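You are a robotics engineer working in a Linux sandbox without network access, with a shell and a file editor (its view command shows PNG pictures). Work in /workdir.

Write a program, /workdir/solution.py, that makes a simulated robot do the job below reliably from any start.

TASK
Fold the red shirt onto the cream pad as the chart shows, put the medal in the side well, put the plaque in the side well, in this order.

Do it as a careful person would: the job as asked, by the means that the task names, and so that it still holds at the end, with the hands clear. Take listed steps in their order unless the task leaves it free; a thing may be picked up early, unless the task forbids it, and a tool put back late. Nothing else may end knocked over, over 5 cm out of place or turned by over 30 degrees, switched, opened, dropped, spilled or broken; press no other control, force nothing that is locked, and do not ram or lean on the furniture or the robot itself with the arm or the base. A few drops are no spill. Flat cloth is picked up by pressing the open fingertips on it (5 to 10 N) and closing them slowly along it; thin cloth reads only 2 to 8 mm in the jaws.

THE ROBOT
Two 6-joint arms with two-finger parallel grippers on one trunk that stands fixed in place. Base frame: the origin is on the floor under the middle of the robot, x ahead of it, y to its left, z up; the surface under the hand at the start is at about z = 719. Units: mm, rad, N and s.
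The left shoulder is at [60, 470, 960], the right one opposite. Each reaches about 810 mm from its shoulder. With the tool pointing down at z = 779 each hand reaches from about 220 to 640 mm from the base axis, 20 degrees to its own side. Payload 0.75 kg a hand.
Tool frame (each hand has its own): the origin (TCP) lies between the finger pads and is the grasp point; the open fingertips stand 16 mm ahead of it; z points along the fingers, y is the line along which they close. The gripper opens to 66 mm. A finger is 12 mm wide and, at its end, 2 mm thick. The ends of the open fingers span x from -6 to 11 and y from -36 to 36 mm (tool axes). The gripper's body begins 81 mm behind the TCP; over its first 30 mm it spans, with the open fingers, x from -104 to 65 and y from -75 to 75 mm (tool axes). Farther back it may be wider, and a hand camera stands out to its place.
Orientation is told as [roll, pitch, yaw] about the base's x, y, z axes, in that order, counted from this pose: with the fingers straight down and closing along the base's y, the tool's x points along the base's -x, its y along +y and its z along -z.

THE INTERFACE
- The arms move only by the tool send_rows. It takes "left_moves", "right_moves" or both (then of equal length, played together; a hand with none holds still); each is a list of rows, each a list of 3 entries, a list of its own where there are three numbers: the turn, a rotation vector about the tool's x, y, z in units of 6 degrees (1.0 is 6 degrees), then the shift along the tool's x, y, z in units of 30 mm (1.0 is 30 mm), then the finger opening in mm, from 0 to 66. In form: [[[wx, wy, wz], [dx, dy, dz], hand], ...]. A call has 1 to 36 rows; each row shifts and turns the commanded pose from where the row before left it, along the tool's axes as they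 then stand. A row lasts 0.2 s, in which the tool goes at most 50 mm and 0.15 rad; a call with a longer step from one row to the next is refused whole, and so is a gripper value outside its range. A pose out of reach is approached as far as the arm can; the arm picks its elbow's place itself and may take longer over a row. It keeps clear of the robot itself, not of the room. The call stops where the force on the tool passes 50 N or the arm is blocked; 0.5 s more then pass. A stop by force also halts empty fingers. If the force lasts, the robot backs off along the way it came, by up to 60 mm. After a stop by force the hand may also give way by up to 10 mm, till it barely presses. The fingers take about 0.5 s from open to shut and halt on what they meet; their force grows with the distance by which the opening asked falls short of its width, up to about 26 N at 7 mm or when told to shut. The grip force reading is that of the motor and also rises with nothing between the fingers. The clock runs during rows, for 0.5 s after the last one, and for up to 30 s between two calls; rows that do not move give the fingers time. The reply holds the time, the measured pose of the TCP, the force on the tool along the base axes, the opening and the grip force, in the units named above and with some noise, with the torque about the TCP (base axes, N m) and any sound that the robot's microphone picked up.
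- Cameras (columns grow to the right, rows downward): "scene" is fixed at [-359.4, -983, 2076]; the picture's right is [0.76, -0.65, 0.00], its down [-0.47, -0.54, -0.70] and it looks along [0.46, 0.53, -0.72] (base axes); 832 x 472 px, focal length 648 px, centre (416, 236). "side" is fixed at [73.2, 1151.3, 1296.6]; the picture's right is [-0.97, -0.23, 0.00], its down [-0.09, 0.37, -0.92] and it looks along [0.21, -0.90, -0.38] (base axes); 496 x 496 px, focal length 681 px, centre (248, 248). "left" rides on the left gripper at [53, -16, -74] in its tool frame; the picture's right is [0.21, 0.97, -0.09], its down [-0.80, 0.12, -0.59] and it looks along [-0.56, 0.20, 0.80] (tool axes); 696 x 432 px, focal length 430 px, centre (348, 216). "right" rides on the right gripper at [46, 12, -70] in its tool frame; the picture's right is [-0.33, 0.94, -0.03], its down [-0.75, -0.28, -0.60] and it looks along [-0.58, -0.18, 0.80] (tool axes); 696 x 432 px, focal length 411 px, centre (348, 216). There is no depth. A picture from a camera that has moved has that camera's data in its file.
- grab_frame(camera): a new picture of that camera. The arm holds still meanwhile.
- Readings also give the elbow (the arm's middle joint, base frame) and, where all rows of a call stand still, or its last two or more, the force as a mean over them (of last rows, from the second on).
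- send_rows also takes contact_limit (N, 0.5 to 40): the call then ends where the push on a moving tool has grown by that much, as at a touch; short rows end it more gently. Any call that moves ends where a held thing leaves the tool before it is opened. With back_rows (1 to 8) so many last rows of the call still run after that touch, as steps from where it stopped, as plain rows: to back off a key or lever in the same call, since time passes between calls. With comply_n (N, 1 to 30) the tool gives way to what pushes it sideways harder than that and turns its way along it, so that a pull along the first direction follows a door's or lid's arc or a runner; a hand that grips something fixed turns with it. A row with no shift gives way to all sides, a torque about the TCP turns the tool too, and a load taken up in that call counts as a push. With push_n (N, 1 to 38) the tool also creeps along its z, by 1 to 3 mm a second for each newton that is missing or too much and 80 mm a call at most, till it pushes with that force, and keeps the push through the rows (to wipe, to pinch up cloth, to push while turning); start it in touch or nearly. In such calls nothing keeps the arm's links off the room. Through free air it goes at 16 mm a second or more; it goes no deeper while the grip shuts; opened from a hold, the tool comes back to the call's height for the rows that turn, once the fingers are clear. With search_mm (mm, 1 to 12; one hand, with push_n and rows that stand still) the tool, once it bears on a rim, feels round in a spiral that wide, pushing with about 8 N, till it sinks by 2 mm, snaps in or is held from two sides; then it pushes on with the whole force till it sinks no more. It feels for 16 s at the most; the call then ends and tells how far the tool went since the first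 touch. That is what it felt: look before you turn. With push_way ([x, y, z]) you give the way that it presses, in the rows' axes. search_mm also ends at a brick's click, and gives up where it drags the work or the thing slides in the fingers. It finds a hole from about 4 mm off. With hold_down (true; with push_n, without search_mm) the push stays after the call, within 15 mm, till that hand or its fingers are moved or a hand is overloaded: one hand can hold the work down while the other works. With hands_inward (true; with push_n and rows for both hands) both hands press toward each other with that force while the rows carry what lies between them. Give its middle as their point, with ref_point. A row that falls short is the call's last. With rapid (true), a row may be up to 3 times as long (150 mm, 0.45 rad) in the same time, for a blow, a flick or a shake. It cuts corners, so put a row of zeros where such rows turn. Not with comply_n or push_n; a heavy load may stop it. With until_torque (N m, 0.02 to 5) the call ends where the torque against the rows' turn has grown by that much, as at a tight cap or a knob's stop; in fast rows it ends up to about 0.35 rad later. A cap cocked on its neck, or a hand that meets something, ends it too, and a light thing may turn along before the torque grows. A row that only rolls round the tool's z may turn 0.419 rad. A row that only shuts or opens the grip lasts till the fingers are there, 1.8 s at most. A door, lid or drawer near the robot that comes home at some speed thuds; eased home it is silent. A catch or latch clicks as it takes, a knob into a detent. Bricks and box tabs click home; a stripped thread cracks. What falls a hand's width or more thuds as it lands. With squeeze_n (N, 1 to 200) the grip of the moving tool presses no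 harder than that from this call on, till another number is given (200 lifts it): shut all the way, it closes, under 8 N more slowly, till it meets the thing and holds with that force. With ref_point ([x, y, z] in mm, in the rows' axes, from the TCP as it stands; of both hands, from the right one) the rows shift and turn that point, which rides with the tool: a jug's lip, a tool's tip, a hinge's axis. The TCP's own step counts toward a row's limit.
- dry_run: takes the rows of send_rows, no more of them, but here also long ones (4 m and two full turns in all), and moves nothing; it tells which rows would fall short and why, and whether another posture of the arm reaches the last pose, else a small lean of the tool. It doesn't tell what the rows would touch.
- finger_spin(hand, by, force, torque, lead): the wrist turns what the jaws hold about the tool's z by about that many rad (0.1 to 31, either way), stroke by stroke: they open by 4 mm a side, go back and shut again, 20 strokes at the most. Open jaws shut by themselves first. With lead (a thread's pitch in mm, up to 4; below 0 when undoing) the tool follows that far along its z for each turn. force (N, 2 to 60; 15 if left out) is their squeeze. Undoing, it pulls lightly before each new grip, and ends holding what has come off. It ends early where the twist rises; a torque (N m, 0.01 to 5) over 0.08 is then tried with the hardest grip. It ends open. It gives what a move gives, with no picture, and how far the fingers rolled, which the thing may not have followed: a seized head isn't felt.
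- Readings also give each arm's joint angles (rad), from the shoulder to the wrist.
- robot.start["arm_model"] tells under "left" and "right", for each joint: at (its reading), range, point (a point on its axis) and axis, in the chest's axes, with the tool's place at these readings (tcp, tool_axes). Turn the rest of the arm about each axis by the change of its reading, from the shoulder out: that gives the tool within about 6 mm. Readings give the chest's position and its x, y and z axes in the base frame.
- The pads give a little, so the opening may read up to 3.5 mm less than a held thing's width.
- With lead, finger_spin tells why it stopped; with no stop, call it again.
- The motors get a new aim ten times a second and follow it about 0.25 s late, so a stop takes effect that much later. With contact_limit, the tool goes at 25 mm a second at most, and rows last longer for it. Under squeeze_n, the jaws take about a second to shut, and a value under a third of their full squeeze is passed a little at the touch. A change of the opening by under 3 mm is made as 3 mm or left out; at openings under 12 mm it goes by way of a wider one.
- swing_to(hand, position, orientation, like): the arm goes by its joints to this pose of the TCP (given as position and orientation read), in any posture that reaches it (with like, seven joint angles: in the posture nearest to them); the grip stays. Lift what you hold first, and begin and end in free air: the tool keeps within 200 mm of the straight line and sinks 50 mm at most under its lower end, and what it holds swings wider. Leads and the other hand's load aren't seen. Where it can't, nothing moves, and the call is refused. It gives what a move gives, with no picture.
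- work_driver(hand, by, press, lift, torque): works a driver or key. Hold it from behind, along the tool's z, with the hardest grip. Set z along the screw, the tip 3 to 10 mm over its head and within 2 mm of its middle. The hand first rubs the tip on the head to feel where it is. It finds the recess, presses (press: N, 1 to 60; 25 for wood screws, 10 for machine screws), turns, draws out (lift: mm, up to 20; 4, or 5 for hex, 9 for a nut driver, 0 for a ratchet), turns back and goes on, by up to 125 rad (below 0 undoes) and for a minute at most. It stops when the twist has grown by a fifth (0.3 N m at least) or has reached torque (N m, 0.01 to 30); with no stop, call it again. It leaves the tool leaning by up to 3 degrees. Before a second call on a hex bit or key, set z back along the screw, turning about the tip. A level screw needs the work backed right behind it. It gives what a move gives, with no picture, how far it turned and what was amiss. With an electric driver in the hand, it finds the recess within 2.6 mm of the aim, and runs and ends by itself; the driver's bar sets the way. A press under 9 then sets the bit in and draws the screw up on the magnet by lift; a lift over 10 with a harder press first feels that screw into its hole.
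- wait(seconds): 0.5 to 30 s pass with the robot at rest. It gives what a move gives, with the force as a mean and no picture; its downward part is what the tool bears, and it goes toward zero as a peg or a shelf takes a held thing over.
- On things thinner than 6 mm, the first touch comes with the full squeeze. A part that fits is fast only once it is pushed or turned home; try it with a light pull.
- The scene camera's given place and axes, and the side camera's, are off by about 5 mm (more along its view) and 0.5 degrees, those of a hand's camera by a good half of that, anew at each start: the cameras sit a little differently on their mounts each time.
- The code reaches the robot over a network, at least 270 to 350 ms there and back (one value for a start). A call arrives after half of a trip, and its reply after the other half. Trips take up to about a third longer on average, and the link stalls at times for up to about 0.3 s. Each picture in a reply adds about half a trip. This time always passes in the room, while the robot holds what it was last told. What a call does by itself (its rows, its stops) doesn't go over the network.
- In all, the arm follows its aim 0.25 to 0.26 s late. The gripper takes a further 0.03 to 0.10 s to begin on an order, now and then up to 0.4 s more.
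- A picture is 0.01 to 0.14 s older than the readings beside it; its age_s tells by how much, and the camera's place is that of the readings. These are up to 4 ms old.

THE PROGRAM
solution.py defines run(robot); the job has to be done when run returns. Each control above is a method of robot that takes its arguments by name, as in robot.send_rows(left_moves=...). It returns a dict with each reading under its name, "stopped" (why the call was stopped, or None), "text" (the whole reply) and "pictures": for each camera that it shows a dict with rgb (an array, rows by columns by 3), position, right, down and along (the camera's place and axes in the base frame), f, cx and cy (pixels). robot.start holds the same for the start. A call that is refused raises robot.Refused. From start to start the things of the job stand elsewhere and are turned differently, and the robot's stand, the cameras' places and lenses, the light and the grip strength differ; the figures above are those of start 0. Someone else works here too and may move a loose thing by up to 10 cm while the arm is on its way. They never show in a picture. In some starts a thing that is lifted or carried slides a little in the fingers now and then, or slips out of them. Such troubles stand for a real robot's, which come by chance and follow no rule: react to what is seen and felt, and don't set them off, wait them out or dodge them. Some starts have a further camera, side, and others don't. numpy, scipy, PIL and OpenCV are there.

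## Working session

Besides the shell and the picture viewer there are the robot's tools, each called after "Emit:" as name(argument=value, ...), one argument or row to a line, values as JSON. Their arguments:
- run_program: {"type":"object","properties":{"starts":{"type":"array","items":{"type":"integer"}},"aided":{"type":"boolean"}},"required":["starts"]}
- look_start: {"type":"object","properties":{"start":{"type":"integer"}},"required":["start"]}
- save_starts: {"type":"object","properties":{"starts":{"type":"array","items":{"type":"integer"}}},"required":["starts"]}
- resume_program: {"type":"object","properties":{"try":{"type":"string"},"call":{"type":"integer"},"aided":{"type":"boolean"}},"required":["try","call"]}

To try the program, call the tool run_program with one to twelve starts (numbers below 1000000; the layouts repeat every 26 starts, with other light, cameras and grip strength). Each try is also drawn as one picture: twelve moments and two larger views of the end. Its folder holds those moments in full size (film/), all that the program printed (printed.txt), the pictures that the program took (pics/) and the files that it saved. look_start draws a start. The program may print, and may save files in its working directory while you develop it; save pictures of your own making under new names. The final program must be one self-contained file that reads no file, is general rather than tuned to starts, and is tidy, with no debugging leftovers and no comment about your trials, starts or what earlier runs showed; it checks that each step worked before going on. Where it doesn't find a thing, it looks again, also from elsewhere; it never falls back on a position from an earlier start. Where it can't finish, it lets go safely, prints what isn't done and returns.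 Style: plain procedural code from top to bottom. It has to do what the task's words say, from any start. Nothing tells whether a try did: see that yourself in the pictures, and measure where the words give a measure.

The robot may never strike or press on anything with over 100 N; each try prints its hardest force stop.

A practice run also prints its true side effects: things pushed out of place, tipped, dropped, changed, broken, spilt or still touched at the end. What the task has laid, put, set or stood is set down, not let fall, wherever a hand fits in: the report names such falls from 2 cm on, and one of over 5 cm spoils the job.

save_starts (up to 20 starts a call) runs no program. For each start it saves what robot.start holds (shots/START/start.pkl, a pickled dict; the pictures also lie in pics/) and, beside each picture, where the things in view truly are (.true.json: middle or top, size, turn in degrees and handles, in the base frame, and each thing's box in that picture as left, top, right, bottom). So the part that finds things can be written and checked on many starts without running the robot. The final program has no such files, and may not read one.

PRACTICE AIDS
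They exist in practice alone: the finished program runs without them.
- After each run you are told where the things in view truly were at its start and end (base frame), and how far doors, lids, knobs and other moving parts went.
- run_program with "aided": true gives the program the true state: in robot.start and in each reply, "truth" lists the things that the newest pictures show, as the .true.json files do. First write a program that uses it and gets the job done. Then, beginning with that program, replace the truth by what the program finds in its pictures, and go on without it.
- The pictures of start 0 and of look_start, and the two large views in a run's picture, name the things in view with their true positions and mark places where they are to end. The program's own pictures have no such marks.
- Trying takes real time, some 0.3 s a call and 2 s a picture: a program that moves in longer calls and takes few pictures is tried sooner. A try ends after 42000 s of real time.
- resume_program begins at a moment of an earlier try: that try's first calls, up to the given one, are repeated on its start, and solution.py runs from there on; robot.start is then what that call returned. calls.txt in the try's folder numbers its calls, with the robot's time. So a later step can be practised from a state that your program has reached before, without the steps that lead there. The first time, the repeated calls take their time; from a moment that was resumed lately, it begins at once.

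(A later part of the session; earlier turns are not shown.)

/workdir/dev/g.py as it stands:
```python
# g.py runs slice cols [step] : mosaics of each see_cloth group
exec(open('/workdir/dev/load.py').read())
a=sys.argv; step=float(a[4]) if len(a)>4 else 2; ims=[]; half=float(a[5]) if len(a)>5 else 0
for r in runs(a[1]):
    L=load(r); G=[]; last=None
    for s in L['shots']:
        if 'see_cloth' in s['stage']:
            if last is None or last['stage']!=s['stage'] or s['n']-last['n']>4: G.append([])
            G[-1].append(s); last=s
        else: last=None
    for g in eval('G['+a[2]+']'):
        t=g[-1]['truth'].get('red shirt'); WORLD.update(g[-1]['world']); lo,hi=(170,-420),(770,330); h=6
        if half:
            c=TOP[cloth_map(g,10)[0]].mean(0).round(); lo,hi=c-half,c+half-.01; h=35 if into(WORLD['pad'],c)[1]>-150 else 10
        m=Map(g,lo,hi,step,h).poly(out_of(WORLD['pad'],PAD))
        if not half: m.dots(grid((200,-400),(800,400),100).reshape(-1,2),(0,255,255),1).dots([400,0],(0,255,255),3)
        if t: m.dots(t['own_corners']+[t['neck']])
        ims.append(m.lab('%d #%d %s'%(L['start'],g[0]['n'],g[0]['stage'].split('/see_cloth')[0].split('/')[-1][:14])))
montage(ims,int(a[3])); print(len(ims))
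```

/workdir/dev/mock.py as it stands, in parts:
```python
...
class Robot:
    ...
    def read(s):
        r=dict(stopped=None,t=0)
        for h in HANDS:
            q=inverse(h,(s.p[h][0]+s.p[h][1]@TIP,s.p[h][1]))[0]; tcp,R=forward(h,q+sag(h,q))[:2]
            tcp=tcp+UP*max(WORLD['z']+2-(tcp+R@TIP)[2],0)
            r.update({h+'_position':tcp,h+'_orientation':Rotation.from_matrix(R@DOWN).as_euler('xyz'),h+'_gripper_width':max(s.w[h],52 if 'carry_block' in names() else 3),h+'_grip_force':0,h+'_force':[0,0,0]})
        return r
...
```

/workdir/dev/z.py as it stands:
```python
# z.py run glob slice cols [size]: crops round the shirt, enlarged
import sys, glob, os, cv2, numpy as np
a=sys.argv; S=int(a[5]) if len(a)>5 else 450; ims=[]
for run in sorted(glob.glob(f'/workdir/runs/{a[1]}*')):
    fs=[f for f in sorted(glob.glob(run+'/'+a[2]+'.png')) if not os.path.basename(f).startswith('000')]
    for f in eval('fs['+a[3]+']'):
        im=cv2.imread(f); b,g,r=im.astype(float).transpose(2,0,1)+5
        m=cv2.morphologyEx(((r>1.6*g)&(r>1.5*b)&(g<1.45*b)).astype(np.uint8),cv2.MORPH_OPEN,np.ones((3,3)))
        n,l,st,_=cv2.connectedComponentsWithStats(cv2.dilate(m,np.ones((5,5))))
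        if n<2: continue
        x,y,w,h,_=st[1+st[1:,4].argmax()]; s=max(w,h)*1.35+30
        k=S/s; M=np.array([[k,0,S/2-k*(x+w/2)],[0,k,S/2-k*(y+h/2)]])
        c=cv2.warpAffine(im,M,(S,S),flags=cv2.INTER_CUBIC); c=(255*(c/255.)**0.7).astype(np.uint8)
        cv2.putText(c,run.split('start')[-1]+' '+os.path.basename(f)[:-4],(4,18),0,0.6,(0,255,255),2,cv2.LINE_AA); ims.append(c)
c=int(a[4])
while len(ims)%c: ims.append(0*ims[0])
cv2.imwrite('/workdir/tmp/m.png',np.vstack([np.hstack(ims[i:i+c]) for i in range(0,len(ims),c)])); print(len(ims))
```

Emit:
run_program(
  starts=[0,3,7,10,17,20,22,24],
  aided=true,
)

```text
start 0: the program ran to its end; ended at 171 s after 96 calls; force stops 0; side effects: none; picture: runs/043_start0/film.png
truly, at the start (base frame, mm): red shirt middle [338.0, -97.0, 741.0], its own corners (two of the hem, then the upper outer ends) [[286.0, -117.0, 722.0], [342.0, -92.0, 721.0], [366.0, -161.0, 720.0], [302.0, 21.0, 721.0]], the middle of its top edge [386.0, -65.0, 721.0], 22% lying open; medal middle [260.0, -348.0, 728.0], turned -116.0 degrees; side well top [426.0, 289.0, 725.0], turned -94.0 degrees; plaque middle [420.0, -305.0, 728.0], turned 114.0 degrees; shadow box middle [434.0, 399.0, 735.0], turned -94.0 degrees; folding chart middle [847.0, -248.0, 852.0], turned -98.0 degrees
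truly, at the end (base frame, mm): red shirt middle [434.0, -72.0, 724.0], its own corners (two of the hem, then the upper outer ends) [[565.0, 150.0, 728.0], [697.0, -118.0, 725.0], [433.0, -325.0, 730.0], [235.0, 84.0, 731.0]], the middle of its top edge [345.0, -122.0, 743.0], 87% lying open; medal middle [271.0, -480.0, 728.0], turned -97.0 degrees; side well top [426.0, 289.0, 725.0], turned -94.0 degrees; plaque middle [373.0, -495.0, 728.0], turned 83.0 degrees; spray bottle trigger middle [496.0, -743.0, 1084.0], turned to -0.0 degrees (shut 0.0, open 20.0); spray bottle middle [517.0, -772.0, 994.0], turned -54.0 degrees
truly, parts that move: spray bottle trigger turns from 0 (shut) to 20 (open) degrees: -0 at the start, -0 to -0 on the way, -0 at the end; white frame strut turns from 0 (shut) to 38 (open) degrees: 38.4 at the start, 38.4 to 38.4 on the way, 38.4 at the end
crashed

start 3: the program ran to its end; ended at 454 s after 244 calls; force stops 0; side effects: none; picture: runs/043_start3/film.png
truly, at the start (base frame, mm): red shirt middle [361.0, -196.0, 749.0], its own corners (two of the hem, then the upper outer ends) [[306.0, -208.0, 730.0], [366.0, -191.0, 729.0], [379.0, -263.0, 729.0], [342.0, -74.0, 729.0]], the middle of its top edge [413.0, -171.0, 729.0], 22% lying open; medal middle [348.0, -421.0, 736.0], turned -106.0 degrees; side well top [385.0, 168.0, 733.0], turned -92.0 degrees; plaque middle [464.0, -389.0, 736.0], turned -51.0 degrees; shadow box middle [389.0, 278.0, 743.0], turned -92.0 degrees; pad middle [391.0, 321.0, 741.0]
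truly, at the end (base frame, mm): red shirt middle [400.0, 339.0, 761.0], its own corners (two of the hem, then the upper outer ends) [[454.0, 232.0, 777.0], [361.0, 180.0, 738.0], [435.0, 369.0, 772.0], [459.0, 349.0, 753.0]], the middle of its top edge [468.0, 312.0, 762.0], 31% lying open; medal middle [449.0, 200.0, 742.0], turned -6.0 degrees; side well top [398.0, 204.0, 733.0], turned -96.0 degrees; plaque middle [352.0, 207.0, 749.0], turned -95.0 degrees; shadow box middle [409.0, 313.0, 743.0], turned -96.0 degrees; pad middle [415.0, 357.0, 741.0]
truly, parts that move: white frame strut turns from 0 (shut) to 38 (open) degrees: 38.4 at the start, 38.4 to 38.4 on the way, 38.4 at the end; spray bottle trigger turns from 0 (shut) to 20 (open) degrees: -0 at the start, -0 to -0 on the way, -0 at the end

start 7: the program ran to its end; ended at 215 s after 118 calls; force stops 0; side effects: shirt is still touched; picture: runs/043_start7/film.png
truly, at the start (base frame, mm): red shirt middle [350.0, 160.0, 738.0], its own corners (two of the hem, then the upper outer ends) [[295.0, 149.0, 719.0], [355.0, 165.0, 717.0], [367.0, 92.0, 717.0], [334.0, 282.0, 717.0]], the middle of its top edge [403.0, 183.0, 718.0], 22% lying open; medal middle [244.0, -200.0, 726.0], turned -119.0 degrees; side well top [393.0, 459.0, 722.0], turned -99.0 degrees; plaque middle [400.0, -154.0, 725.0], turned 161.0 degrees; shadow box middle [411.0, 568.0, 732.0], turned -99.0 degrees; pad middle [418.0, 611.0, 730.0]
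truly, at the end (base frame, mm): red shirt middle [460.0, -9.0, 872.0], its own corners (two of the hem, then the upper outer ends) [[607.0, 148.0, 968.0], [599.0, 46.0, 717.0], [349.0, -110.0, 725.0], [361.0, -53.0, 1020.0]], the middle of its top edge [369.0, -6.0, 845.0], 19% lying open; medal middle [266.0, -312.0, 726.0], turned -99.0 degrees; side well top [393.0, 459.0, 722.0], turned -99.0 degrees; plaque middle [374.0, -325.0, 725.0], turned 81.0 degrees; picture frame middle [913.0, 275.0, 821.0], turned -107.0 degrees; two pickups picture middle [919.0, 273.0, 827.0], its own corners [[900.0, 367.0, 726.0], [851.0, 204.0, 726.0], [930.0, 182.0, 928.0], [976.0, 343.0, 927.0]], 43% lying open; white frame pane middle [917.0, 274.0, 819.0], turned -107.0 degrees; white frame backing board middle [919.0, 273.0, 819.0], turned -107.0 degrees; folding chart middle [831.0, -150.0, 848.0], turned -98.0 degrees
truly, parts that move: white frame strut turns from 0 (shut) to 38 (open) degrees: 38.4 at the start, 38.4 to 38.4 on the way, 38.4 at the end
Carrying the medal: a move was stopped: stopped in row 5 (right hand): the held thing left the tool; the commanded pose is now the measured one
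crashed

start 10: the program ran to its end; ended at 470 s after 250 calls; force stops 0; side effects: none; picture: runs/043_start10/film.png
truly, at the start (base frame, mm): red shirt middle [467.0, 54.0, 734.0], its own corners (two of the hem, then the upper outer ends) [[420.0, 24.0, 715.0], [470.0, 60.0, 714.0], [507.0, -3.0, 713.0], [408.0, 162.0, 714.0]], the middle of its top edge [507.0, 94.0, 714.0], 22% lying open; medal middle [409.0, -233.0, 723.0], turned -64.0 degrees; side well top [412.0, 411.0, 718.0], turned -70.0 degrees; plaque middle [588.0, -181.0, 721.0], turned 99.0 degrees; shadow box middle [374.0, 514.0, 728.0], turned -70.0 degrees; pad middle [359.0, 555.0, 726.0]
truly, at the end (base frame, mm): red shirt middle [376.0, 500.0, 752.0], its own corners (two of the hem, then the upper outer ends) [[339.0, 478.0, 732.0], [395.0, 513.0, 732.0], [386.0, 485.0, 735.0], [375.0, 554.0, 752.0]], the middle of its top edge [364.0, 541.0, 738.0], 20% lying open; medal middle [456.0, 431.0, 729.0], turned 19.0 degrees; side well top [410.0, 412.0, 718.0], turned -70.0 degrees; plaque middle [365.0, 391.0, 728.0], turned -71.0 degrees; shadow box middle [372.0, 516.0, 728.0], turned -70.0 degrees; pad middle [357.0, 558.0, 726.0]
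truly, parts that move: spray bottle trigger turns from 0 (shut) to 20 (open) degrees: -0 at the start, -0 to -0 on the way, -0 at the end

start 17: the program ran to its end; ended at 425 s after 231 calls; force stops 0; side effects: none; picture: runs/043_start17/film.png
truly, at the start (base frame, mm): red shirt middle [491.0, 34.0, 747.0], its own corners (two of the hem, then the upper outer ends) [[458.0, -11.0, 728.0], [492.0, 41.0, 727.0], [550.0, -4.0, 726.0], [397.0, 113.0, 727.0]], the middle of its top edge [514.0, 87.0, 727.0], 22% lying open; medal middle [444.0, -271.0, 736.0], turned -47.0 degrees; side well top [402.0, 383.0, 731.0], turned -73.0 degrees; plaque middle [649.0, -212.0, 734.0], turned 84.0 degrees
truly, at the end (base frame, mm): red shirt middle [374.0, 543.0, 755.0], its own corners (two of the hem, then the upper outer ends) [[441.0, 500.0, 733.0], [399.0, 429.0, 763.0], [501.0, 463.0, 736.0], [442.0, 654.0, 744.0]], the middle of its top edge [339.0, 575.0, 750.0], 34% lying open; medal middle [427.0, 461.0, 748.0], turned 12.0 degrees; side well top [378.0, 456.0, 731.0], turned -73.0 degrees; plaque middle [567.0, -353.0, 734.0], turned -76.0 degrees
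truly, parts that move: spray bottle trigger turns from 0 (shut) to 20 (open) degrees: -0 at the start, -0 to -0 on the way, -0 at the end
crashed

start 20: the program ran to its end; ended at 466 s after 241 calls; force stops 0; side effects: none; picture: runs/043_start20/film.png
truly, at the start (base frame, mm): red shirt middle [392.0, -164.0, 735.0], its own corners (two of the hem, then the upper outer ends) [[336.0, -162.0, 716.0], [398.0, -161.0, 715.0], [392.0, -234.0, 714.0], [406.0, -42.0, 715.0]], the middle of its top edge [449.0, -155.0, 715.0], 22% lying open; medal middle [351.0, -366.0, 722.0], turned -94.0 degrees; side well top [519.0, 235.0, 719.0], turned -101.0 degrees; plaque middle [482.0, -394.0, 721.0], turned 78.0 degrees
truly, at the end (base frame, mm): red shirt middle [541.0, 370.0, 748.0], its own corners (two of the hem, then the upper outer ends) [[600.0, 357.0, 743.0], [592.0, 304.0, 738.0], [590.0, 403.0, 743.0], [587.0, 389.0, 751.0]], the middle of its top edge [552.0, 326.0, 746.0], 25% lying open; medal middle [569.0, 228.0, 728.0], turned -10.0 degrees; side well top [518.0, 236.0, 719.0], turned -101.0 degrees; plaque middle [471.0, 244.0, 727.0], turned 79.0 degrees; shadow box middle [539.0, 344.0, 729.0], turned -101.0 degrees; pad middle [549.0, 387.0, 727.0]; shadow box liner middle [548.0, 386.0, 721.0], turned -101.0 degrees; spray bottle trigger middle [499.0, -798.0, 1078.0], turned to -0.0 degrees (shut 0.0, open 20.0)
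truly, parts that move: spray bottle trigger turns from 0 (shut) to 20 (open) degrees: -0 at the start, -0 to -0 on the way, -0 at the end; white frame strut turns from 0 (shut) to 38 (open) degrees: 38.4 at the start, 38.4 to 38.4 on the way, 38.4 at the end

start 22: the program ran to its end; ended at 165 s after 84 calls; force stops 0; side effects: shirt is still touched; picture: runs/043_start22/film.png
truly, at the start (base frame, mm): red shirt middle [394.0, -115.0, 747.0], its own corners (two of the hem, then the upper outer ends) [[340.0, -129.0, 728.0], [399.0, -110.0, 727.0], [415.0, -181.0, 727.0], [371.0, 6.0, 727.0]], the middle of its top edge [446.0, -88.0, 727.0], 22% lying open; medal middle [222.0, -353.0, 735.0], turned -83.0 degrees; side well top [433.0, 174.0, 731.0], turned -95.0 degrees; plaque middle [333.0, -424.0, 735.0], turned 118.0 degrees; shadow box middle [442.0, 284.0, 741.0], turned -95.0 degrees
truly, at the end (base frame, mm): red shirt middle [438.0, -193.0, 732.0], its own corners (two of the hem, then the upper outer ends) [[562.0, 34.0, 727.0], [685.0, -240.0, 737.0], [427.0, -440.0, 736.0], [289.0, -7.0, 739.0]], the middle of its top edge [404.0, -235.0, 734.0], 77% lying open; medal middle [273.0, -520.0, 735.0], turned 82.0 degrees; side well top [433.0, 174.0, 731.0], turned -95.0 degrees; plaque middle [382.0, -537.0, 735.0], turned 80.0 degrees
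truly, parts that move: white frame strut turns from 0 (shut) to 38 (open) degrees: 38.4 at the start, 38.4 to 38.4 on the way, 38.4 at the end
crashed

start 24: the program ran to its end; ended at 461 s after 249 calls; force stops 0; side effects: none; picture: runs/043_start24/film.png
truly, at the start (base frame, mm): red shirt middle [517.0, 45.0, 735.0], its own corners (two of the hem, then the upper outer ends) [[466.0, 22.0, 716.0], [521.0, 51.0, 715.0], [549.0, -17.0, 715.0], [473.0, 160.0, 715.0]], the middle of its top edge [563.0, 80.0, 715.0], 22% lying open; medal middle [389.0, -242.0, 722.0], turned -114.0 degrees; side well top [562.0, 307.0, 719.0], turned -93.0 degrees; plaque middle [538.0, -277.0, 722.0], turned -96.0 degrees
truly, at the end (base frame, mm): red shirt middle [555.0, 446.0, 748.0], its own corners (two of the hem, then the upper outer ends) [[623.0, 415.0, 733.0], [661.0, 326.0, 742.0], [507.0, 406.0, 741.0], [566.0, 428.0, 749.0]], the middle of its top edge [621.0, 412.0, 750.0], 24% lying open; medal middle [615.0, 303.0, 728.0], turned -93.0 degrees; side well top [562.0, 306.0, 719.0], turned -93.0 degrees; plaque middle [516.0, 309.0, 728.0], turned -92.0 degrees; shadow box middle [568.0, 417.0, 729.0], turned -93.0 degrees; pad middle [570.0, 460.0, 727.0]
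```

```bash
cd /workdir; cat > dev/e.sh <<'E'
# e.sh run [regex]: key lines and the end of crashed logs
for d in $(ls -d /workdir/runs/$1* | sort -t t -k3 -n); do echo "== ${d##*/} $(grep -o ' r[0-9]* ' $d/out.txt | tail -1)"; [ -n "$2" ] && grep -E "^($2)" $d/out.txt | sed 's/\.0\b//g; s/, /,/g; s/  */ /g' | cut -c1-200; grep -q Traceback $d/out.txt && (grep -B2 -m1 Traceback $d/out.txt | head -2 | cut -c1-260; grep -v '^$' $d/out.txt | tail -1 | cut -c1-200); done; true
E
sh dev/e.sh 043 'variant|MOVED|flap'; python3 dev/g.py 043_start3,043_start10,043_start17,043_start20,043_start24 ':' 6 2.4; cat > dev/g2.py <<'E'
# g2.py runs stage-regex cols step [half]: mosaics of see_cloth groups whose stage matches
exec(open('/workdir/dev/g.py').read().replace("eval('G['+a[2]+']')","[g for g in G if __import__('re').search(a[2],g[0]['stage'])]"))
E
python3 dev/g2.py 043 'collar|near_side' 5 2.4
```

```text
== 043_start0  r 
variant 0
flap [[318,138],[314,-152],[-2,-236],[6,234],[101,-2]]
#96 shot 34 left attempt/lay_and_fold_near_side/see_spread/see_cloth/look S [[565,150,728],[697,-118,725],[433,-325,730],[235,84,731],[345,-122,743]] top 768
A,C [238.22  91.78] [566.57 154.86] [[235.0, 84.0], [565.0, 150.0]]
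<run_path>.Trouble: a place to grip is out of reach
== 043_start3  r2167 
variant 1
flap [[282,157],[291,-137],[21,-230],[14,234],[125,2]]
== 043_start7  r 
variant 1
flap [[312,147],[313,-145],[9,-216],[8,233],[128,12]]
REFUSED row 1 steps farther than a row can; nothing moved
#117 t214 r1091 attempt/lay_and_fold_near_side/move | l [596 121 250] e[0 0 0] F[-5 -3  1] w2.2 | r [404 -66 353] e[-150  105 -152] F[ 0 -1 -5] w2.6 {'left hand out of reach, approached as far as the arm can': 'row 13 (row 13: the arm is stretched; short by 21
<run_path>.Trouble: a move was refused: row 1 steps farther than a row can; nothing moved
== 043_start10  r2237 
variant 1
flap [[308,152],[305,-146],[-2,-231],[4,233],[105,-3]]
== 043_start17  r2203 
variant 1
flap [[292,131],[269,-140],[18,-234],[11,233],[123,-1]]
#230 t425 r2203 put_in_well/seek_block/look/swing | l [440 177 328] e[ 1 -2  0] F[ 2 -2  0] w66.1 
#231 shot 69 left put_in_well/seek_block/look S [[441,500,733],[399,429,763],[501,463,736],[442,654,744],[339,575,750]] top 789
<run_path>.Trouble: the medal is not seen
== 043_start20  r2259 
variant 0
flap [[257,142],[216,-136],[2,-227],[4,231],[116,2]]
== 043_start22  r 
variant 1
flap [[293,148],[297,-138],[12,-228],[10,227],[126,1]]
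#83 t162 r838 attempt/turn_back_collar/pinch | l [ 380 -107    7] e[ 4 -4  7] F[-2  3  3] w2.0 
#84 t165 r875 attempt/turn_back_collar/move | l [ 262 -164   15] e[-1 -1  1] F[-2  6  1] w0.0 | r [ 352 -338   12] e[-1  0 -2] F[0 0 1] w3.8 
<run_path>.Trouble: the shirt slipped out of the fingers
== 043_start24  r2126 
variant 0
flap [[251,153],[203,-117],[23,-213],[2,240],[121,14]]
53
15
```

View /workdir/tmp/m.png

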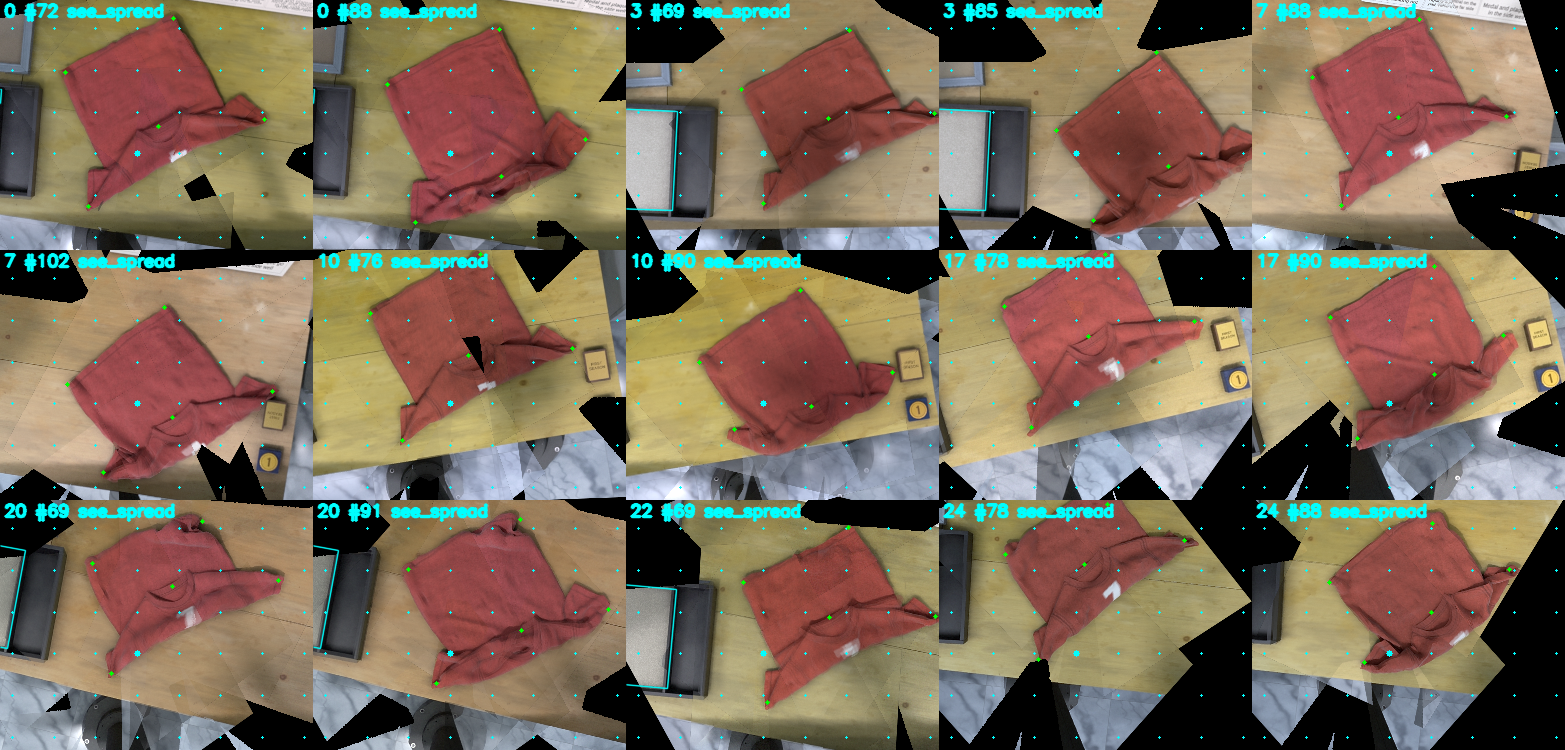

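```bash
cd /workdir; python3 dev/g2.py 043 'far_side|turn_strip|in_half|tow' 4 2; cp tmp/m.png tmp/m1.png; for s in 0 3 7 10 20; do grep -E "turn_back_collar/(pinch |move)" runs/043_start$s/out.txt | cut -d'|' -f2- | cut -c1-120; echo; done; grep -n "def take" -A22 dev/lib2.py
```

```text
20
 l [381  13   5] e[ 5 -6  6] F[-3  3  5] w1.8 | r [ 471 -155    6] e[4 4 6] F[-3 -2  8] w3.1 
 l [266 -44  19] e[ 3 -2  5] F[-3  3  0] w1.8 | r [ 353 -217   13] e[ 0 -1 -1] F[0 1 1] w3.1 
 l [248 -53 102] e[ 3 -2  2] F[ 2 -4 -2] w25.9 | r [ 337 -223  100] e[3 2 0] F[ 0 -1 -2] w25.9 

 l [ 379 -109    9] e[ 4 -6  7] F[-1  1  2] w5.1 | r [ 472 -279    5] e[6 2 7] F[-2  0  8] w5.1 
 l [ 267 -169   20] e[ 5 -6  6] F[-2  7  1] w4.4 | r [ 349 -337   13] e[-2  0 -1] F[1 0 2] w4.6 
 l [ 247 -175  101] e[ 3 -4  1] F[ 0  1 -2] w26.4 | r [ 334 -346  104] e[1 0 4] F[ 0  0 -3] w25.5 

 l [385  12   8] e[ 8 -7  8] F[-2  2  5] w6.7 | r [ 476 -152    6] e[4 6 6] F[-2 -1  6] w4.8 
 l [269 -46  17] e[ 4 -3  3] F[-1  3  1] w5.8 | r [ 360 -216   13] e[ 2  0 -1] F[0 1 1] w4.8 
 l [253 -55 101] e[ 6 -2  1] F[ 2 -3 -2] w25.9 | r [ 345 -225  100] e[5 0 0] F[ 0  1 -2] w25.6 

 l [429  16   7] e[10 -6  7] F[-2  2  3] w4.2 | r [ 519 -148    7] e[4 5 7] F[-2 -1  4] w7.5 
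 l [315 -43  17] e[7 0 3] F[-1  4  1] w4.2 | r [ 402 -216   19] e[-1 -2  5] F[0 0 1] w6.9 
 l [296 -54 103] e[ 6 -1  3] F[ 0  0 -2] w26.1 | r [ 386 -223  103] e[0 1 3] F[ 0 -1 -2] w26.1 

 l [457 -37  10] e[-1 -8  7] F[-1  1  1] w0.0 | r [ 561 -200    6] e[5 4 6] F[2 2 4] w3.8 
 l [460 -36  11] e[ 1 -7  9] F[-5  4  3] w0.0 
 l [463 -35  11] e[ 5 -6 10] F[-3  4  2] w2.0 
 l [353 -97  20] e[ 5 -3  6] F[-3  4  1] w2.0 | r [ 443 -268   13] e[ 0 -4 -1] F[0 0 1] w3.5 
 l [ 336 -107  105] e[ 5 -4  5] F[ 1  0 -2] w25.8 | r [ 427 -277  100] e[ 1 -3  0] F[-1  0 -2] w25.5 

194:def take(goals,n=2):
195-    swing({h:above(g,110) for h,g in goals.items()})
196-    move({h:above(g,4) for h,g in goals.items()})
197-    pinch(list(goals),next(iter(goals.values()))[2],n=n,seq=[0])
198-def rigid(T,P):
199-    T=np.array(T,float); P=np.array(P,float)[:,:2]; a=T-T.mean(0); b=P-P.mean(0)
200-    th=np.arctan2((a[:,0]*b[:,1]-a[:,1]*b[:,0]).sum(),(a*b).sum()); K=rot([0,0,th])
201-    return np.r_[P.mean(0)-K[:2,:2]@T.mean(0),0],K,th
202-def carry(*st,**kw):
203-    y={h:yaw_of(h) for h in st[0]}
204-    return move(*[{h:at(h,p,y[h],0,.15) for h,p in s.items()} for s in st],**kw)
205-def let_go(hs,g=30):
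206-    still(hs,[g,g]); move({h:rel(h,-45*ARM[h]['aim'][1][:,2]+20*UP) for h in hs})
207:def take(goals,depth=4.5):
208-    swing({h:above(g,100) for h,g in goals.items()})
209-    move({h:above(g,25) for h,g in goals.items()},{h:above(g,5) for h,g in goals.items()},{h:above(g,-3+8*abs(g[1][2,0])) for h,g in goals.items()}); show(list(goals),'touch')
210-    low={h:(np.r_[g[0][:2],tip(h)[2]-depth],g[1]) for h,g in goals.items()}
211-    follow({h:[(*low[h],g[2]),(*low[h],g[2]),(*low[h],0)] for h,g in goals.items()}); show(list(goals),'pinch')
212-def let_go(hs,g=34,slide=np.zeros(3)):
213-    move({h:rel(h,0*UP,g) for h in hs},{h:rel(h,0*UP,g) for h in hs},{h:rel(h,slide+12*UP,g) for h in hs},{h:rel(h,slide+80*UP,g) for h in hs})
214-REST={'left':(np.array([330,420,1000.]),ori(-.2),50),'right':(np.array([330,-420,1000.]),ori(.2),50)}
215-def peek(l,r,hl=480,hr=520):
216-    swing({'left':view('left',l,hl),'right':view('right',r,hr)}); grab('left','right')
217-BALLS=np.array([[0,0,0,30],[0,0,-50,50],[0,38,-97,40],[0,-38,-97,40],[-65,0,-100,45],[35,0,-95,35],[0,0,-150,50],[0,0,-200,50]],float)
218-def balls(h,q):
219-    p,R,_,at=fk(h,q)
220-    return np.vstack([np.c_[p+BALLS[:,:3]@R.T,BALLS[:,3]],np.c_[np.linspace(at[2],at[3],6)[:5],[45.]*5]])
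221-def gap(ql,qr):
222-    a,b=balls('left',ql),balls('right',qr)
223-    return (np.linalg.norm(a[:,None,:3]-b[None,:,:3],axis=2)-a[:,None,3]-b[None,:,3]).min()
224-swing0=swing
225-def swing(goals):
226-    now={h:joints(h,ARM[h]['aim']) for h in HANDS}
227-    one=[{h:g} for h,g in goals.items()]
228-    plans=[[goals],one,one[::-1]]+[[{h:REST[h]}]+o for h in HANDS for o in (one,one[::-1])]+[[REST,goals]]
229-    best=None
--
258:def take(goals,depth=6.5):
259-    swing({h:above(g,100) for h,g in goals.items()})
260-    move({h:above(g,45) for h,g in goals.items()},{h:above(g,28) for h,g in goals.items()})
261-    for h in goals: trim(h)
262-    move({h:above(g,8) for h,g in goals.items()},{h:above(g,-3+8*abs(g[1][2,0])) for h,g in goals.items()}); show(list(goals),'touch')
263-    for k in range(4):
264-        todo={h:rel(h,-5*UP) for h in goals if tip(h)[2]-ARM[h]['aim'][0][2]<2.5}
265-        if not todo: break
266-        move(todo); show(list(todo),'touch')
267-    low={h:(np.r_[g[0][:2],tip(h)[2]-depth],g[1]) for h,g in goals.items()}
268-    follow({h:[(*low[h],g[2]),(*low[h],g[2]),(*low[h],0)] for h,g in goals.items()}); show(list(goals),'pinch')
269-    if min(S['last'][h+'_gripper_width'] for h in goals)<.5: raise Abort()
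```

View /workdir/tmp/m1.png

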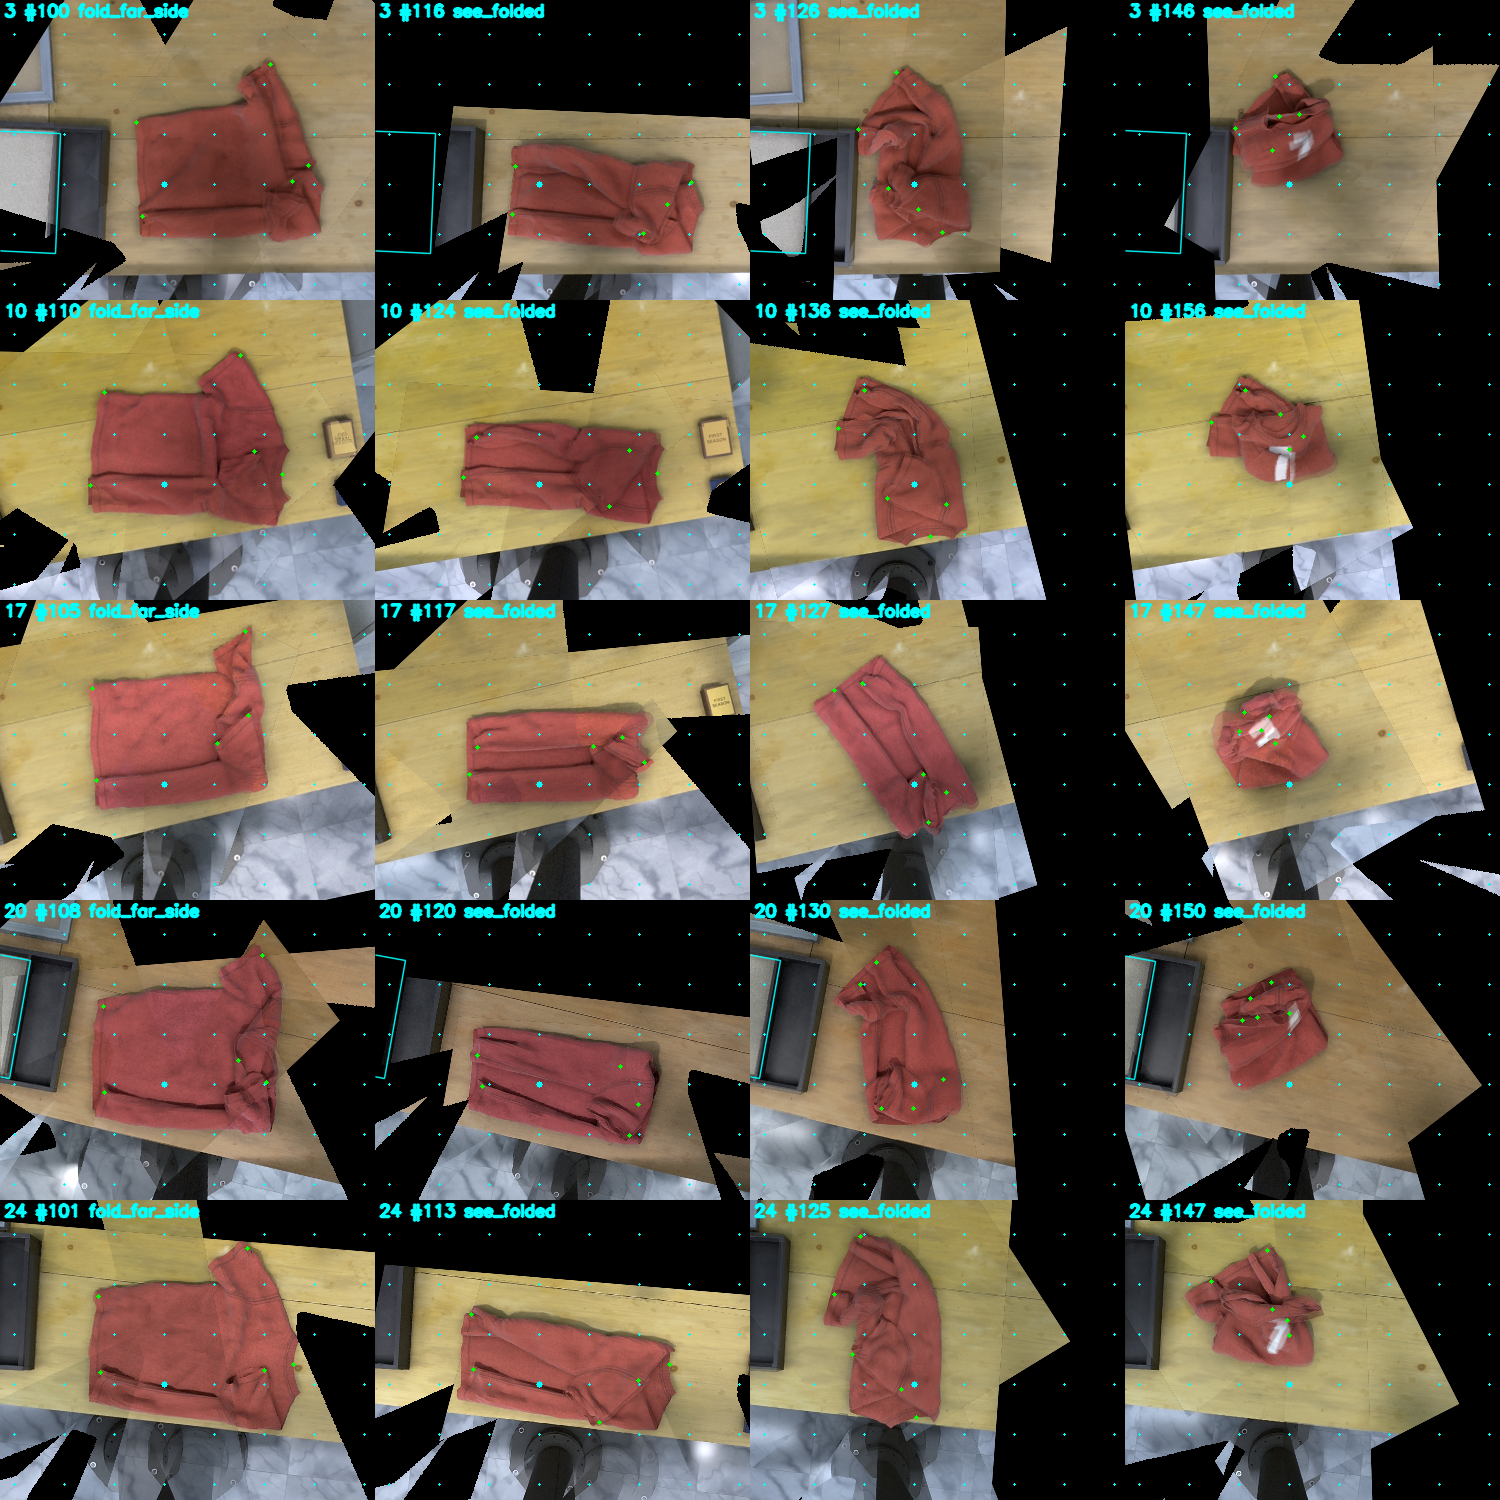

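```bash
cd /workdir; ls dev; for f in f3 f4 f5; do echo "#### $f"; cat dev/$f.py | cut -c1-230; done; ls runs | head -60 | tr '\n' ' '; ls *.md notes* 2>/dev/null
```

```text
ba.py
ba2.py
ba3.py
ba4.py
ba5.py
build.sh
e.sh
e1.py
e10.py
e11.py
e12.py
e2.py
e3.py
e4.py
e5.py
e6.py
e7.py
e8.py
e9.py
end.py
f1.py
f10.py
f11.py
f12.py
f13.py
f14.py
f2.py
f3.py
f4.py
f5.py
f6.py
f7.py
f8.py
f9.py
fake.py
g.py
g2.py
hooks.py
lay.py
lib0.py
lib1.py
lib2.py
load.py
m.py
mock.py
mont.py
o.py
pre.py
s.py
vis.py
z.py
#### f3
def run_(robot):
    init(robot); mount('left'); mount('right'); z=724
    pad=np.array([387,231,742.]); grab('side','scene')
    let_go(HANDS,40); swing({'left':view('left',pad,450),'right':REST['right']}); grab('left','side','scene'); shirt()
    dump()
#### f4
def run_(robot):
    init(robot); mount('right'); z=724
    c=np.array([388,-125,z+0.]); e=np.array([388,-60,z+0.])
    g=at('right',c,np.pi/2,66)
    swing({'right':above(g,110)}); move({'right':above(g,30)},{'right':above(g,12)}); show('right','12')
    move({'right':above(g,6)}); show('right','6')
    move({'right':at('right',e+6*UP,0,66)},step=20); show('right','turned'); shirt()
    move({'right':rel('right',90*UP)})
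    swing({'right':view('right',e,420)}); grab('right','side'); shirt()
    dump()
#### f5
def run_(robot):
    init(robot); mount('left'); mount('right'); z=724
    tw={'left':-1.35,'right':1.35}; T=.75
    scoop({'left':(np.array([448,32,z]),scoop_ori(tw['left'],T,-np.pi/2)),'right':(np.array([432,-162,z]),scoop_ori(tw['right'],T,np.pi/2))})
    grab('side','scene','left','right')
    def both(x,dz,a,w=135): return {h:(np.array([x,-65-SIDE[h]*w/2,z+dz]),scoop_ori(tw[h],T+.25*np.sin(a),SIDE[h]*(np.pi/2-a)),0) for h in HANDS}
    move(both(430,110,.9),both(470,240,np.pi/2)); show(HANDS); shirt(); grab('side','scene')
    move(both(520,230,np.pi/2),both(510,170,1.7),both(400,60,2.6),both(350,18,np.pi)); show(HANDS); shirt(); grab('side','scene')
    still(HANDS,[30]); move({h:rel(h,-70*ARM[h]['aim'][1][:,2]) for h in HANDS},{h:rel(h,-70*ARM[h]['aim'][1][:,2]+60*UP) for h in HANDS})
    swing({'right':view('right',[420,-65,z],420),'left':REST['left']}); grab('right','side'); shirt()
    dump()
003_start8 004_start8 005_start8 006_start14 006_start24 006_start3 006_start8 007_start8 008_start13 008_start14 008_start20 008_start24 008_start4 008_start8 009_start8 010_start8 011_start24 011_start4 011_start8 013_start34 013_start60 013_start8 014_start34 014_start60 014_start8 015_start8 016_start34 016_start60 016_start8 017_start34 017_start60 017_start8 018_start34 018_start60 018_start8 019_start34 019_start60 019_start8 020_start34 020_start60 020_start8 021_start8 022_start8 023_start8 024_start8 025_start8 026_start8 027_start8 028_start8 029_start8 030_start8 031_start8 032_start60 033_start8 034_start8 035_start8 036_start8 037_start8 038_start8 039_start0 
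```

```bash
cd /workdir; for f in f1 f2; do echo "#### $f"; cat dev/$f.py | cut -c1-200; done; for r in runs/02[1-9]_* runs/03[0-8]_*; do for f in dev/f[0-9]*.py; do python3 - "$r" "$f" <<'E'
import sys
s=open(sys.argv[1]+'/solution.py').read(); f=open(sys.argv[2]).read()
if f.strip() in s: print(sys.argv[1][5:8],sys.argv[2][4:-3],end='; ')
E
done; done; python3 dev/z.py '0[23][0-8]_start8' 'pics/*t' -1: 6 250
```

```text
#### f1
def run_(robot):
    init(robot); mount('left'); mount('right'); z=724
    C,D,B,A,N=corners(z); d=N-(C+D)/2; th=np.arctan2(d[1],d[0])-np.pi/2; K=rot([0,0,th])
    swing({'left':REST['left']})
    take({'right':flat('right',N+K@[0,-14,0],0,46,.1,0)})
    def R_(v,h): return {'right':at('right',N+K@[0,v,h],0,0)}
    move(R_(-50,100),R_(-120,220)); grab('side','scene'); shirt()
    move(R_(-230,350),R_(-300,450)); 
    grab('side','scene'); shirt()
    move(R_(-370,440),R_(-350,390),R_(-170,215)); grab('side','scene'); shirt()
    move(R_(-250,190),R_(-330,120),R_(-375,35)); shirt()
    let_go(['right'],40); swing({'right':view('right',[390,0,z],480)}); grab('right','side','scene'); shirt()
    dump()
#### f2
def run_(robot):
    init(robot); mount('left'); mount('right'); z=724
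    C,D,B,A,N=corners(z)
    w=np.array([395,307,z+15.]); e=w+[-10,-290,0]
    g=at('left',w,0,44)
    swing({'left':above(g,90),'right':REST['right']}); move({'left':g}); still('left',[0]); show('left','wall')
    move({'left':at('left',e,0,0)},step=20); show('left','moved'); say(truth(LOG[-1][1],'shadow box'))
    let_go(['left'],36)
    pad=np.array([387,231,742.])
    yf=-66
    take({'left':flat('left',[318,-60,z],-.9,60,.05,.5),'right':flat('right',[462,-76,z],.9,60,.05,.5)})
    say(gap(*[joints(h,ARM[h]['aim']) for h in HANDS]))
    y0={h:yaw_of(h) for h in HANDS}
    def both(c,a,w=150):
        g={h:at(h,np.array(c,float)+rot([0,0,a])@[SIDE[h]*w/2,0,0],y0[h]+a,0,.55) for h in HANDS}
        say('gap',gap(*[joints(h,g[h]) for h in HANDS])); return g
    move(both([391,yf-50,z+120],0),both([391,yf-70,z+260],0)); show(HANDS); shirt(); grab('side','scene')
    move(both([430,50,z+290],-.8),both(pad+[125,0,265],-np.pi/2)); show(HANDS); shirt(); grab('side','scene')
    move(both(pad+[120,0,225],-np.pi/2),both(pad+[60,0,175],-np.pi/2),both(pad+[-60,0,65],-np.pi/2),both(pad+[-95,0,22],-np.pi/2)); show(HANDS); shirt(); grab('side','scene')
    let_go(HANDS,40); swing({'left':view('left',pad,450),'right':REST['right']}); grab('left','side','scene'); shirt()
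    dump()
021 f1; 023 f2; 024 f3; 025 f4; 026 f5; 028 f6; 029 f7; 031 f8; 032 f9; 033 f10; 034 f11; 035 f11; 036 f12; 037 f13; 038 f14; 18
```

View /workdir/tmp/m.png

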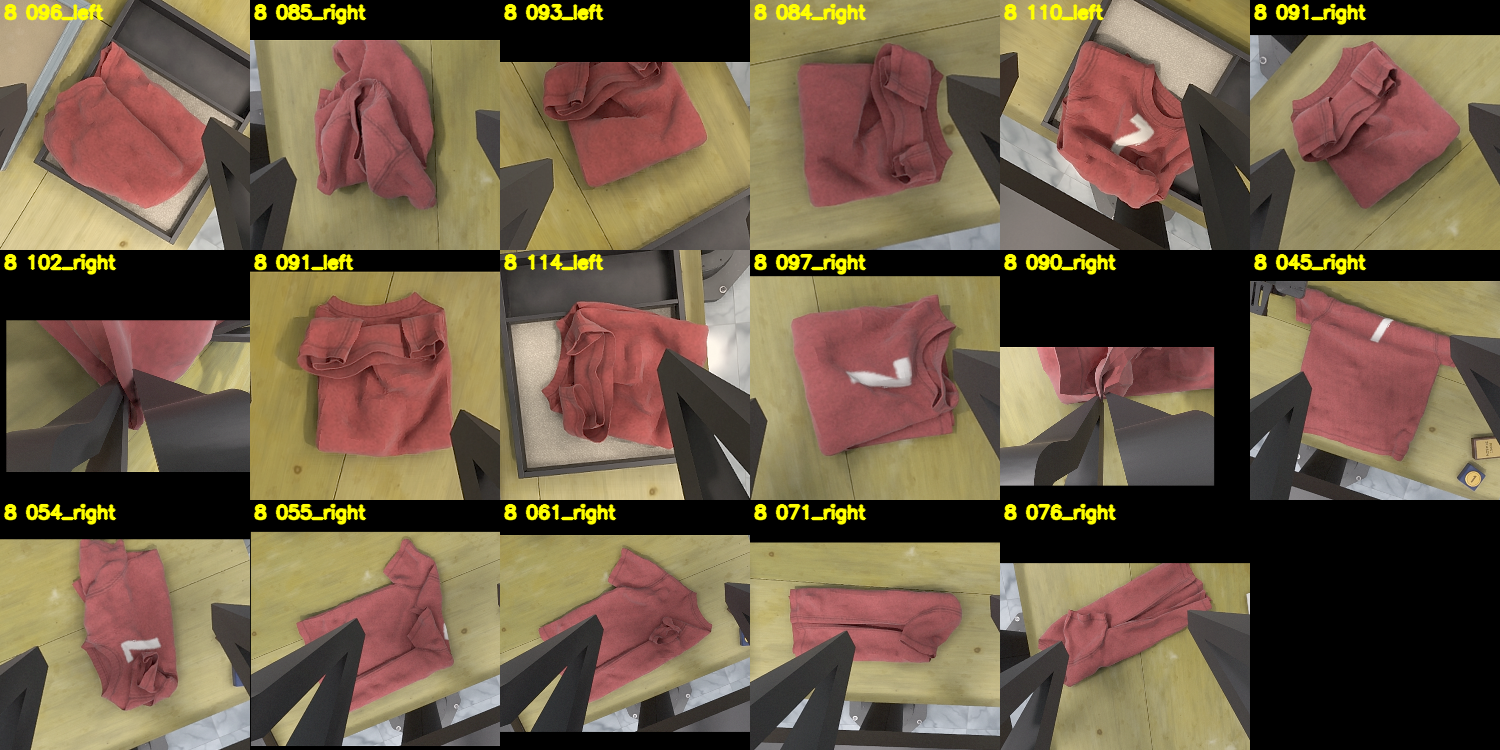

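```bash
cd /workdir; python3 dev/g2.py 043_start3,043_start20,043_start24,043_start10 'tow|centre' 4 1.1 175; sh dev/e.sh 043_start2[04] 'turn|half|hem|packet|onpad|far|strip'; sh dev/e.sh 043_start10 'turn|half|hem|packet|onpad|far|strip'; grep -E "centre_on_pad/shove/move" runs/043_start3/out.txt runs/043_start20/out.txt | cut -d'|' -f2- | cut -c1-80 | head -12
```

```text
16
== 043_start20  r2259 
strip [329.91 138.52 -0.08] [ 16. 702.]
far [325.26 144.65 -0.06] collar 158.21570963009006 D,B [[ 242.35 0. ]
turn [399.86 -48.52 1.4 ] [357.65 182.45] [500. 20. 0.15] [[160,31],[181,-27],[-147,77],[-154,13],[-105,-56]]
half [480.78 23.01 0.29] [318.43 171.48] [[138,48],[171,4],[-112,78],[-130,17],[-91,-57]]
hem 44.671980079746874 start -140.32801992025313 [[99,24],[119,-33],[29,61],[19,14],[21,-56]]
packet [510.65 42.01 0.43] [182.76 196.58] [[70,8],[83,-45],[37,40],[30,10],[11,-50]]
onpad [-22.32 -19.15] -15.469860468532202 [176.2 206.76] [[48,-35],[52,-86],[29,7],[22,-14],[-24,-77]]
onpad [-17.09 -16.93] -13.750987083139732 [176.97 210.38] [[55,-31],[57,-83],[35,11],[33,-5],[-7,-71]]
onpad [-12.06 -13.79] -9.167324722093142 [168.82 214.82] [[59,-27],[62,-80],[40,17],[41,3],[19,-66]]
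== 043_start24  r2126 
strip [354.58 143.56 -0.11] [ 16. 630.]
far [365.13 166.6 -0.14] collar 95.25118888655066 D,B [[ 222.54 0. ]
turn [424.44 -51.38 1.4 ] [408.05 176.09] [530. 30. -0.1] [[182,26],[205,-81],[-86,86],[-147,-10],[-202,-50]]
half [497.51 39.22 -0.02] [321.44 172.79] [[79,123],[198,73],[-40,83],[-107,-15],[-163,-46]]
hem 35.71781773965236 start -151.23741641967885 [[93,126],[171,8],[3,-43],[15,6],[-31,-35]]
packet [546.25 70.06 0.54] [192.9 174.08] [[96,44],[91,-86],[-77,-34],[-15,-33],[-50,-48]]
onpad [-11.7 -42.26] -34.377467707849384 [202.19 174.16] [[54,-44],[89,-137],[-61,-54],[-7,-54],[21,-115]]
onpad [ 0.52 -28.32] -17.761691649055496 [209.62 172.45] [[55,-41],[97,-130],[-60,-54],[0,-38],[46,-73]]
onpad [ 4.68 -23.98] -18.334649444186322 [211.79 170.08] [[55,-41],[98,-130],[-60,-54],[-1,-33],[50,-56]]
== 043_start10  r2237 
strip [341.89 150.63 -0.04] [ 88. 570.]
far [352.52 145.13 -0.09] collar 88.77716510935882 D,B [[ 230.19 -0. ]
turn [432.05 -42.58 1.5 ] [384.8 164.76] [480. 10. 0.15] [[193,32],[173,-50],[-101,68],[-135,-44],[-194,-4]]
half [437.01 6.82 0.16] [285.64 170.22] [[97,130],[164,67],[-56,57],[-87,-58],[-146,-15]]
hem 72.81911663071932 start -132.31911663071932 [[106,130],[161,56],[104,19],[54,-51],[43,-16]]
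packet [501.52 44.7 -0.52] [151.34 203.66] [[-37,107],[54,80],[-5,-55],[30,-65],[47,-4]]
onpad [ 4.7 -65.79] 24.064227395494633 [151.91 209.83] [[-43,-69],[15,-59],[2,-108],[44,-96],[16,-48]]
onpad [ 2.16 -57.41] 28.0749319614104 [159.19 197.42] [[-44,-69],[17,-60],[3,-100],[31,-61],[11,-31]]
onpad [ 1.18 -48.17] 30.93972093706452 [164.98 184.18] [[-44,-66],[18,-57],[4,-84],[26,-29],[5,-21]]
 l [386 306  25] e[ -1 -12   5] F[ 0 -5  5] w65.6 
 l [390 316 121] e[ 3 -1  1] F[ 0 -1 -2] w66.0 
 l [387 311  24] e[ 0 -7  4] F[-1 -4  5] w65.6 
 l [391 318 117] e[ 4  1 -2] F[ 0  1 -1] w66.0 
 l [387 310  23] e[ 0 -8  4] F[-1 -4  4] w65.6 
 l [390 319 120] e[3 1 0] F[ 0  0 -2] w66.0 
 l [545 384  26] e[ -3 -10   3] F[-7 -1  5] w65.5 
 l [547 393 124] e[-1  0  0] F[ 0  0 -1] w65.5 
 l [545 382  24] e[ -2 -11   4] F[-10  -1   8] w65.2 
 l [551 393 116] e[ 3  0 -3] F[ 0 -1 -2] w65.5 
 l [544 382  23] e[ -3 -11   3] F[-9  0  8] w65.2 
 l [546 395 119] e[-1  1 -1] F[ 0 -1 -2] w65.5 
```

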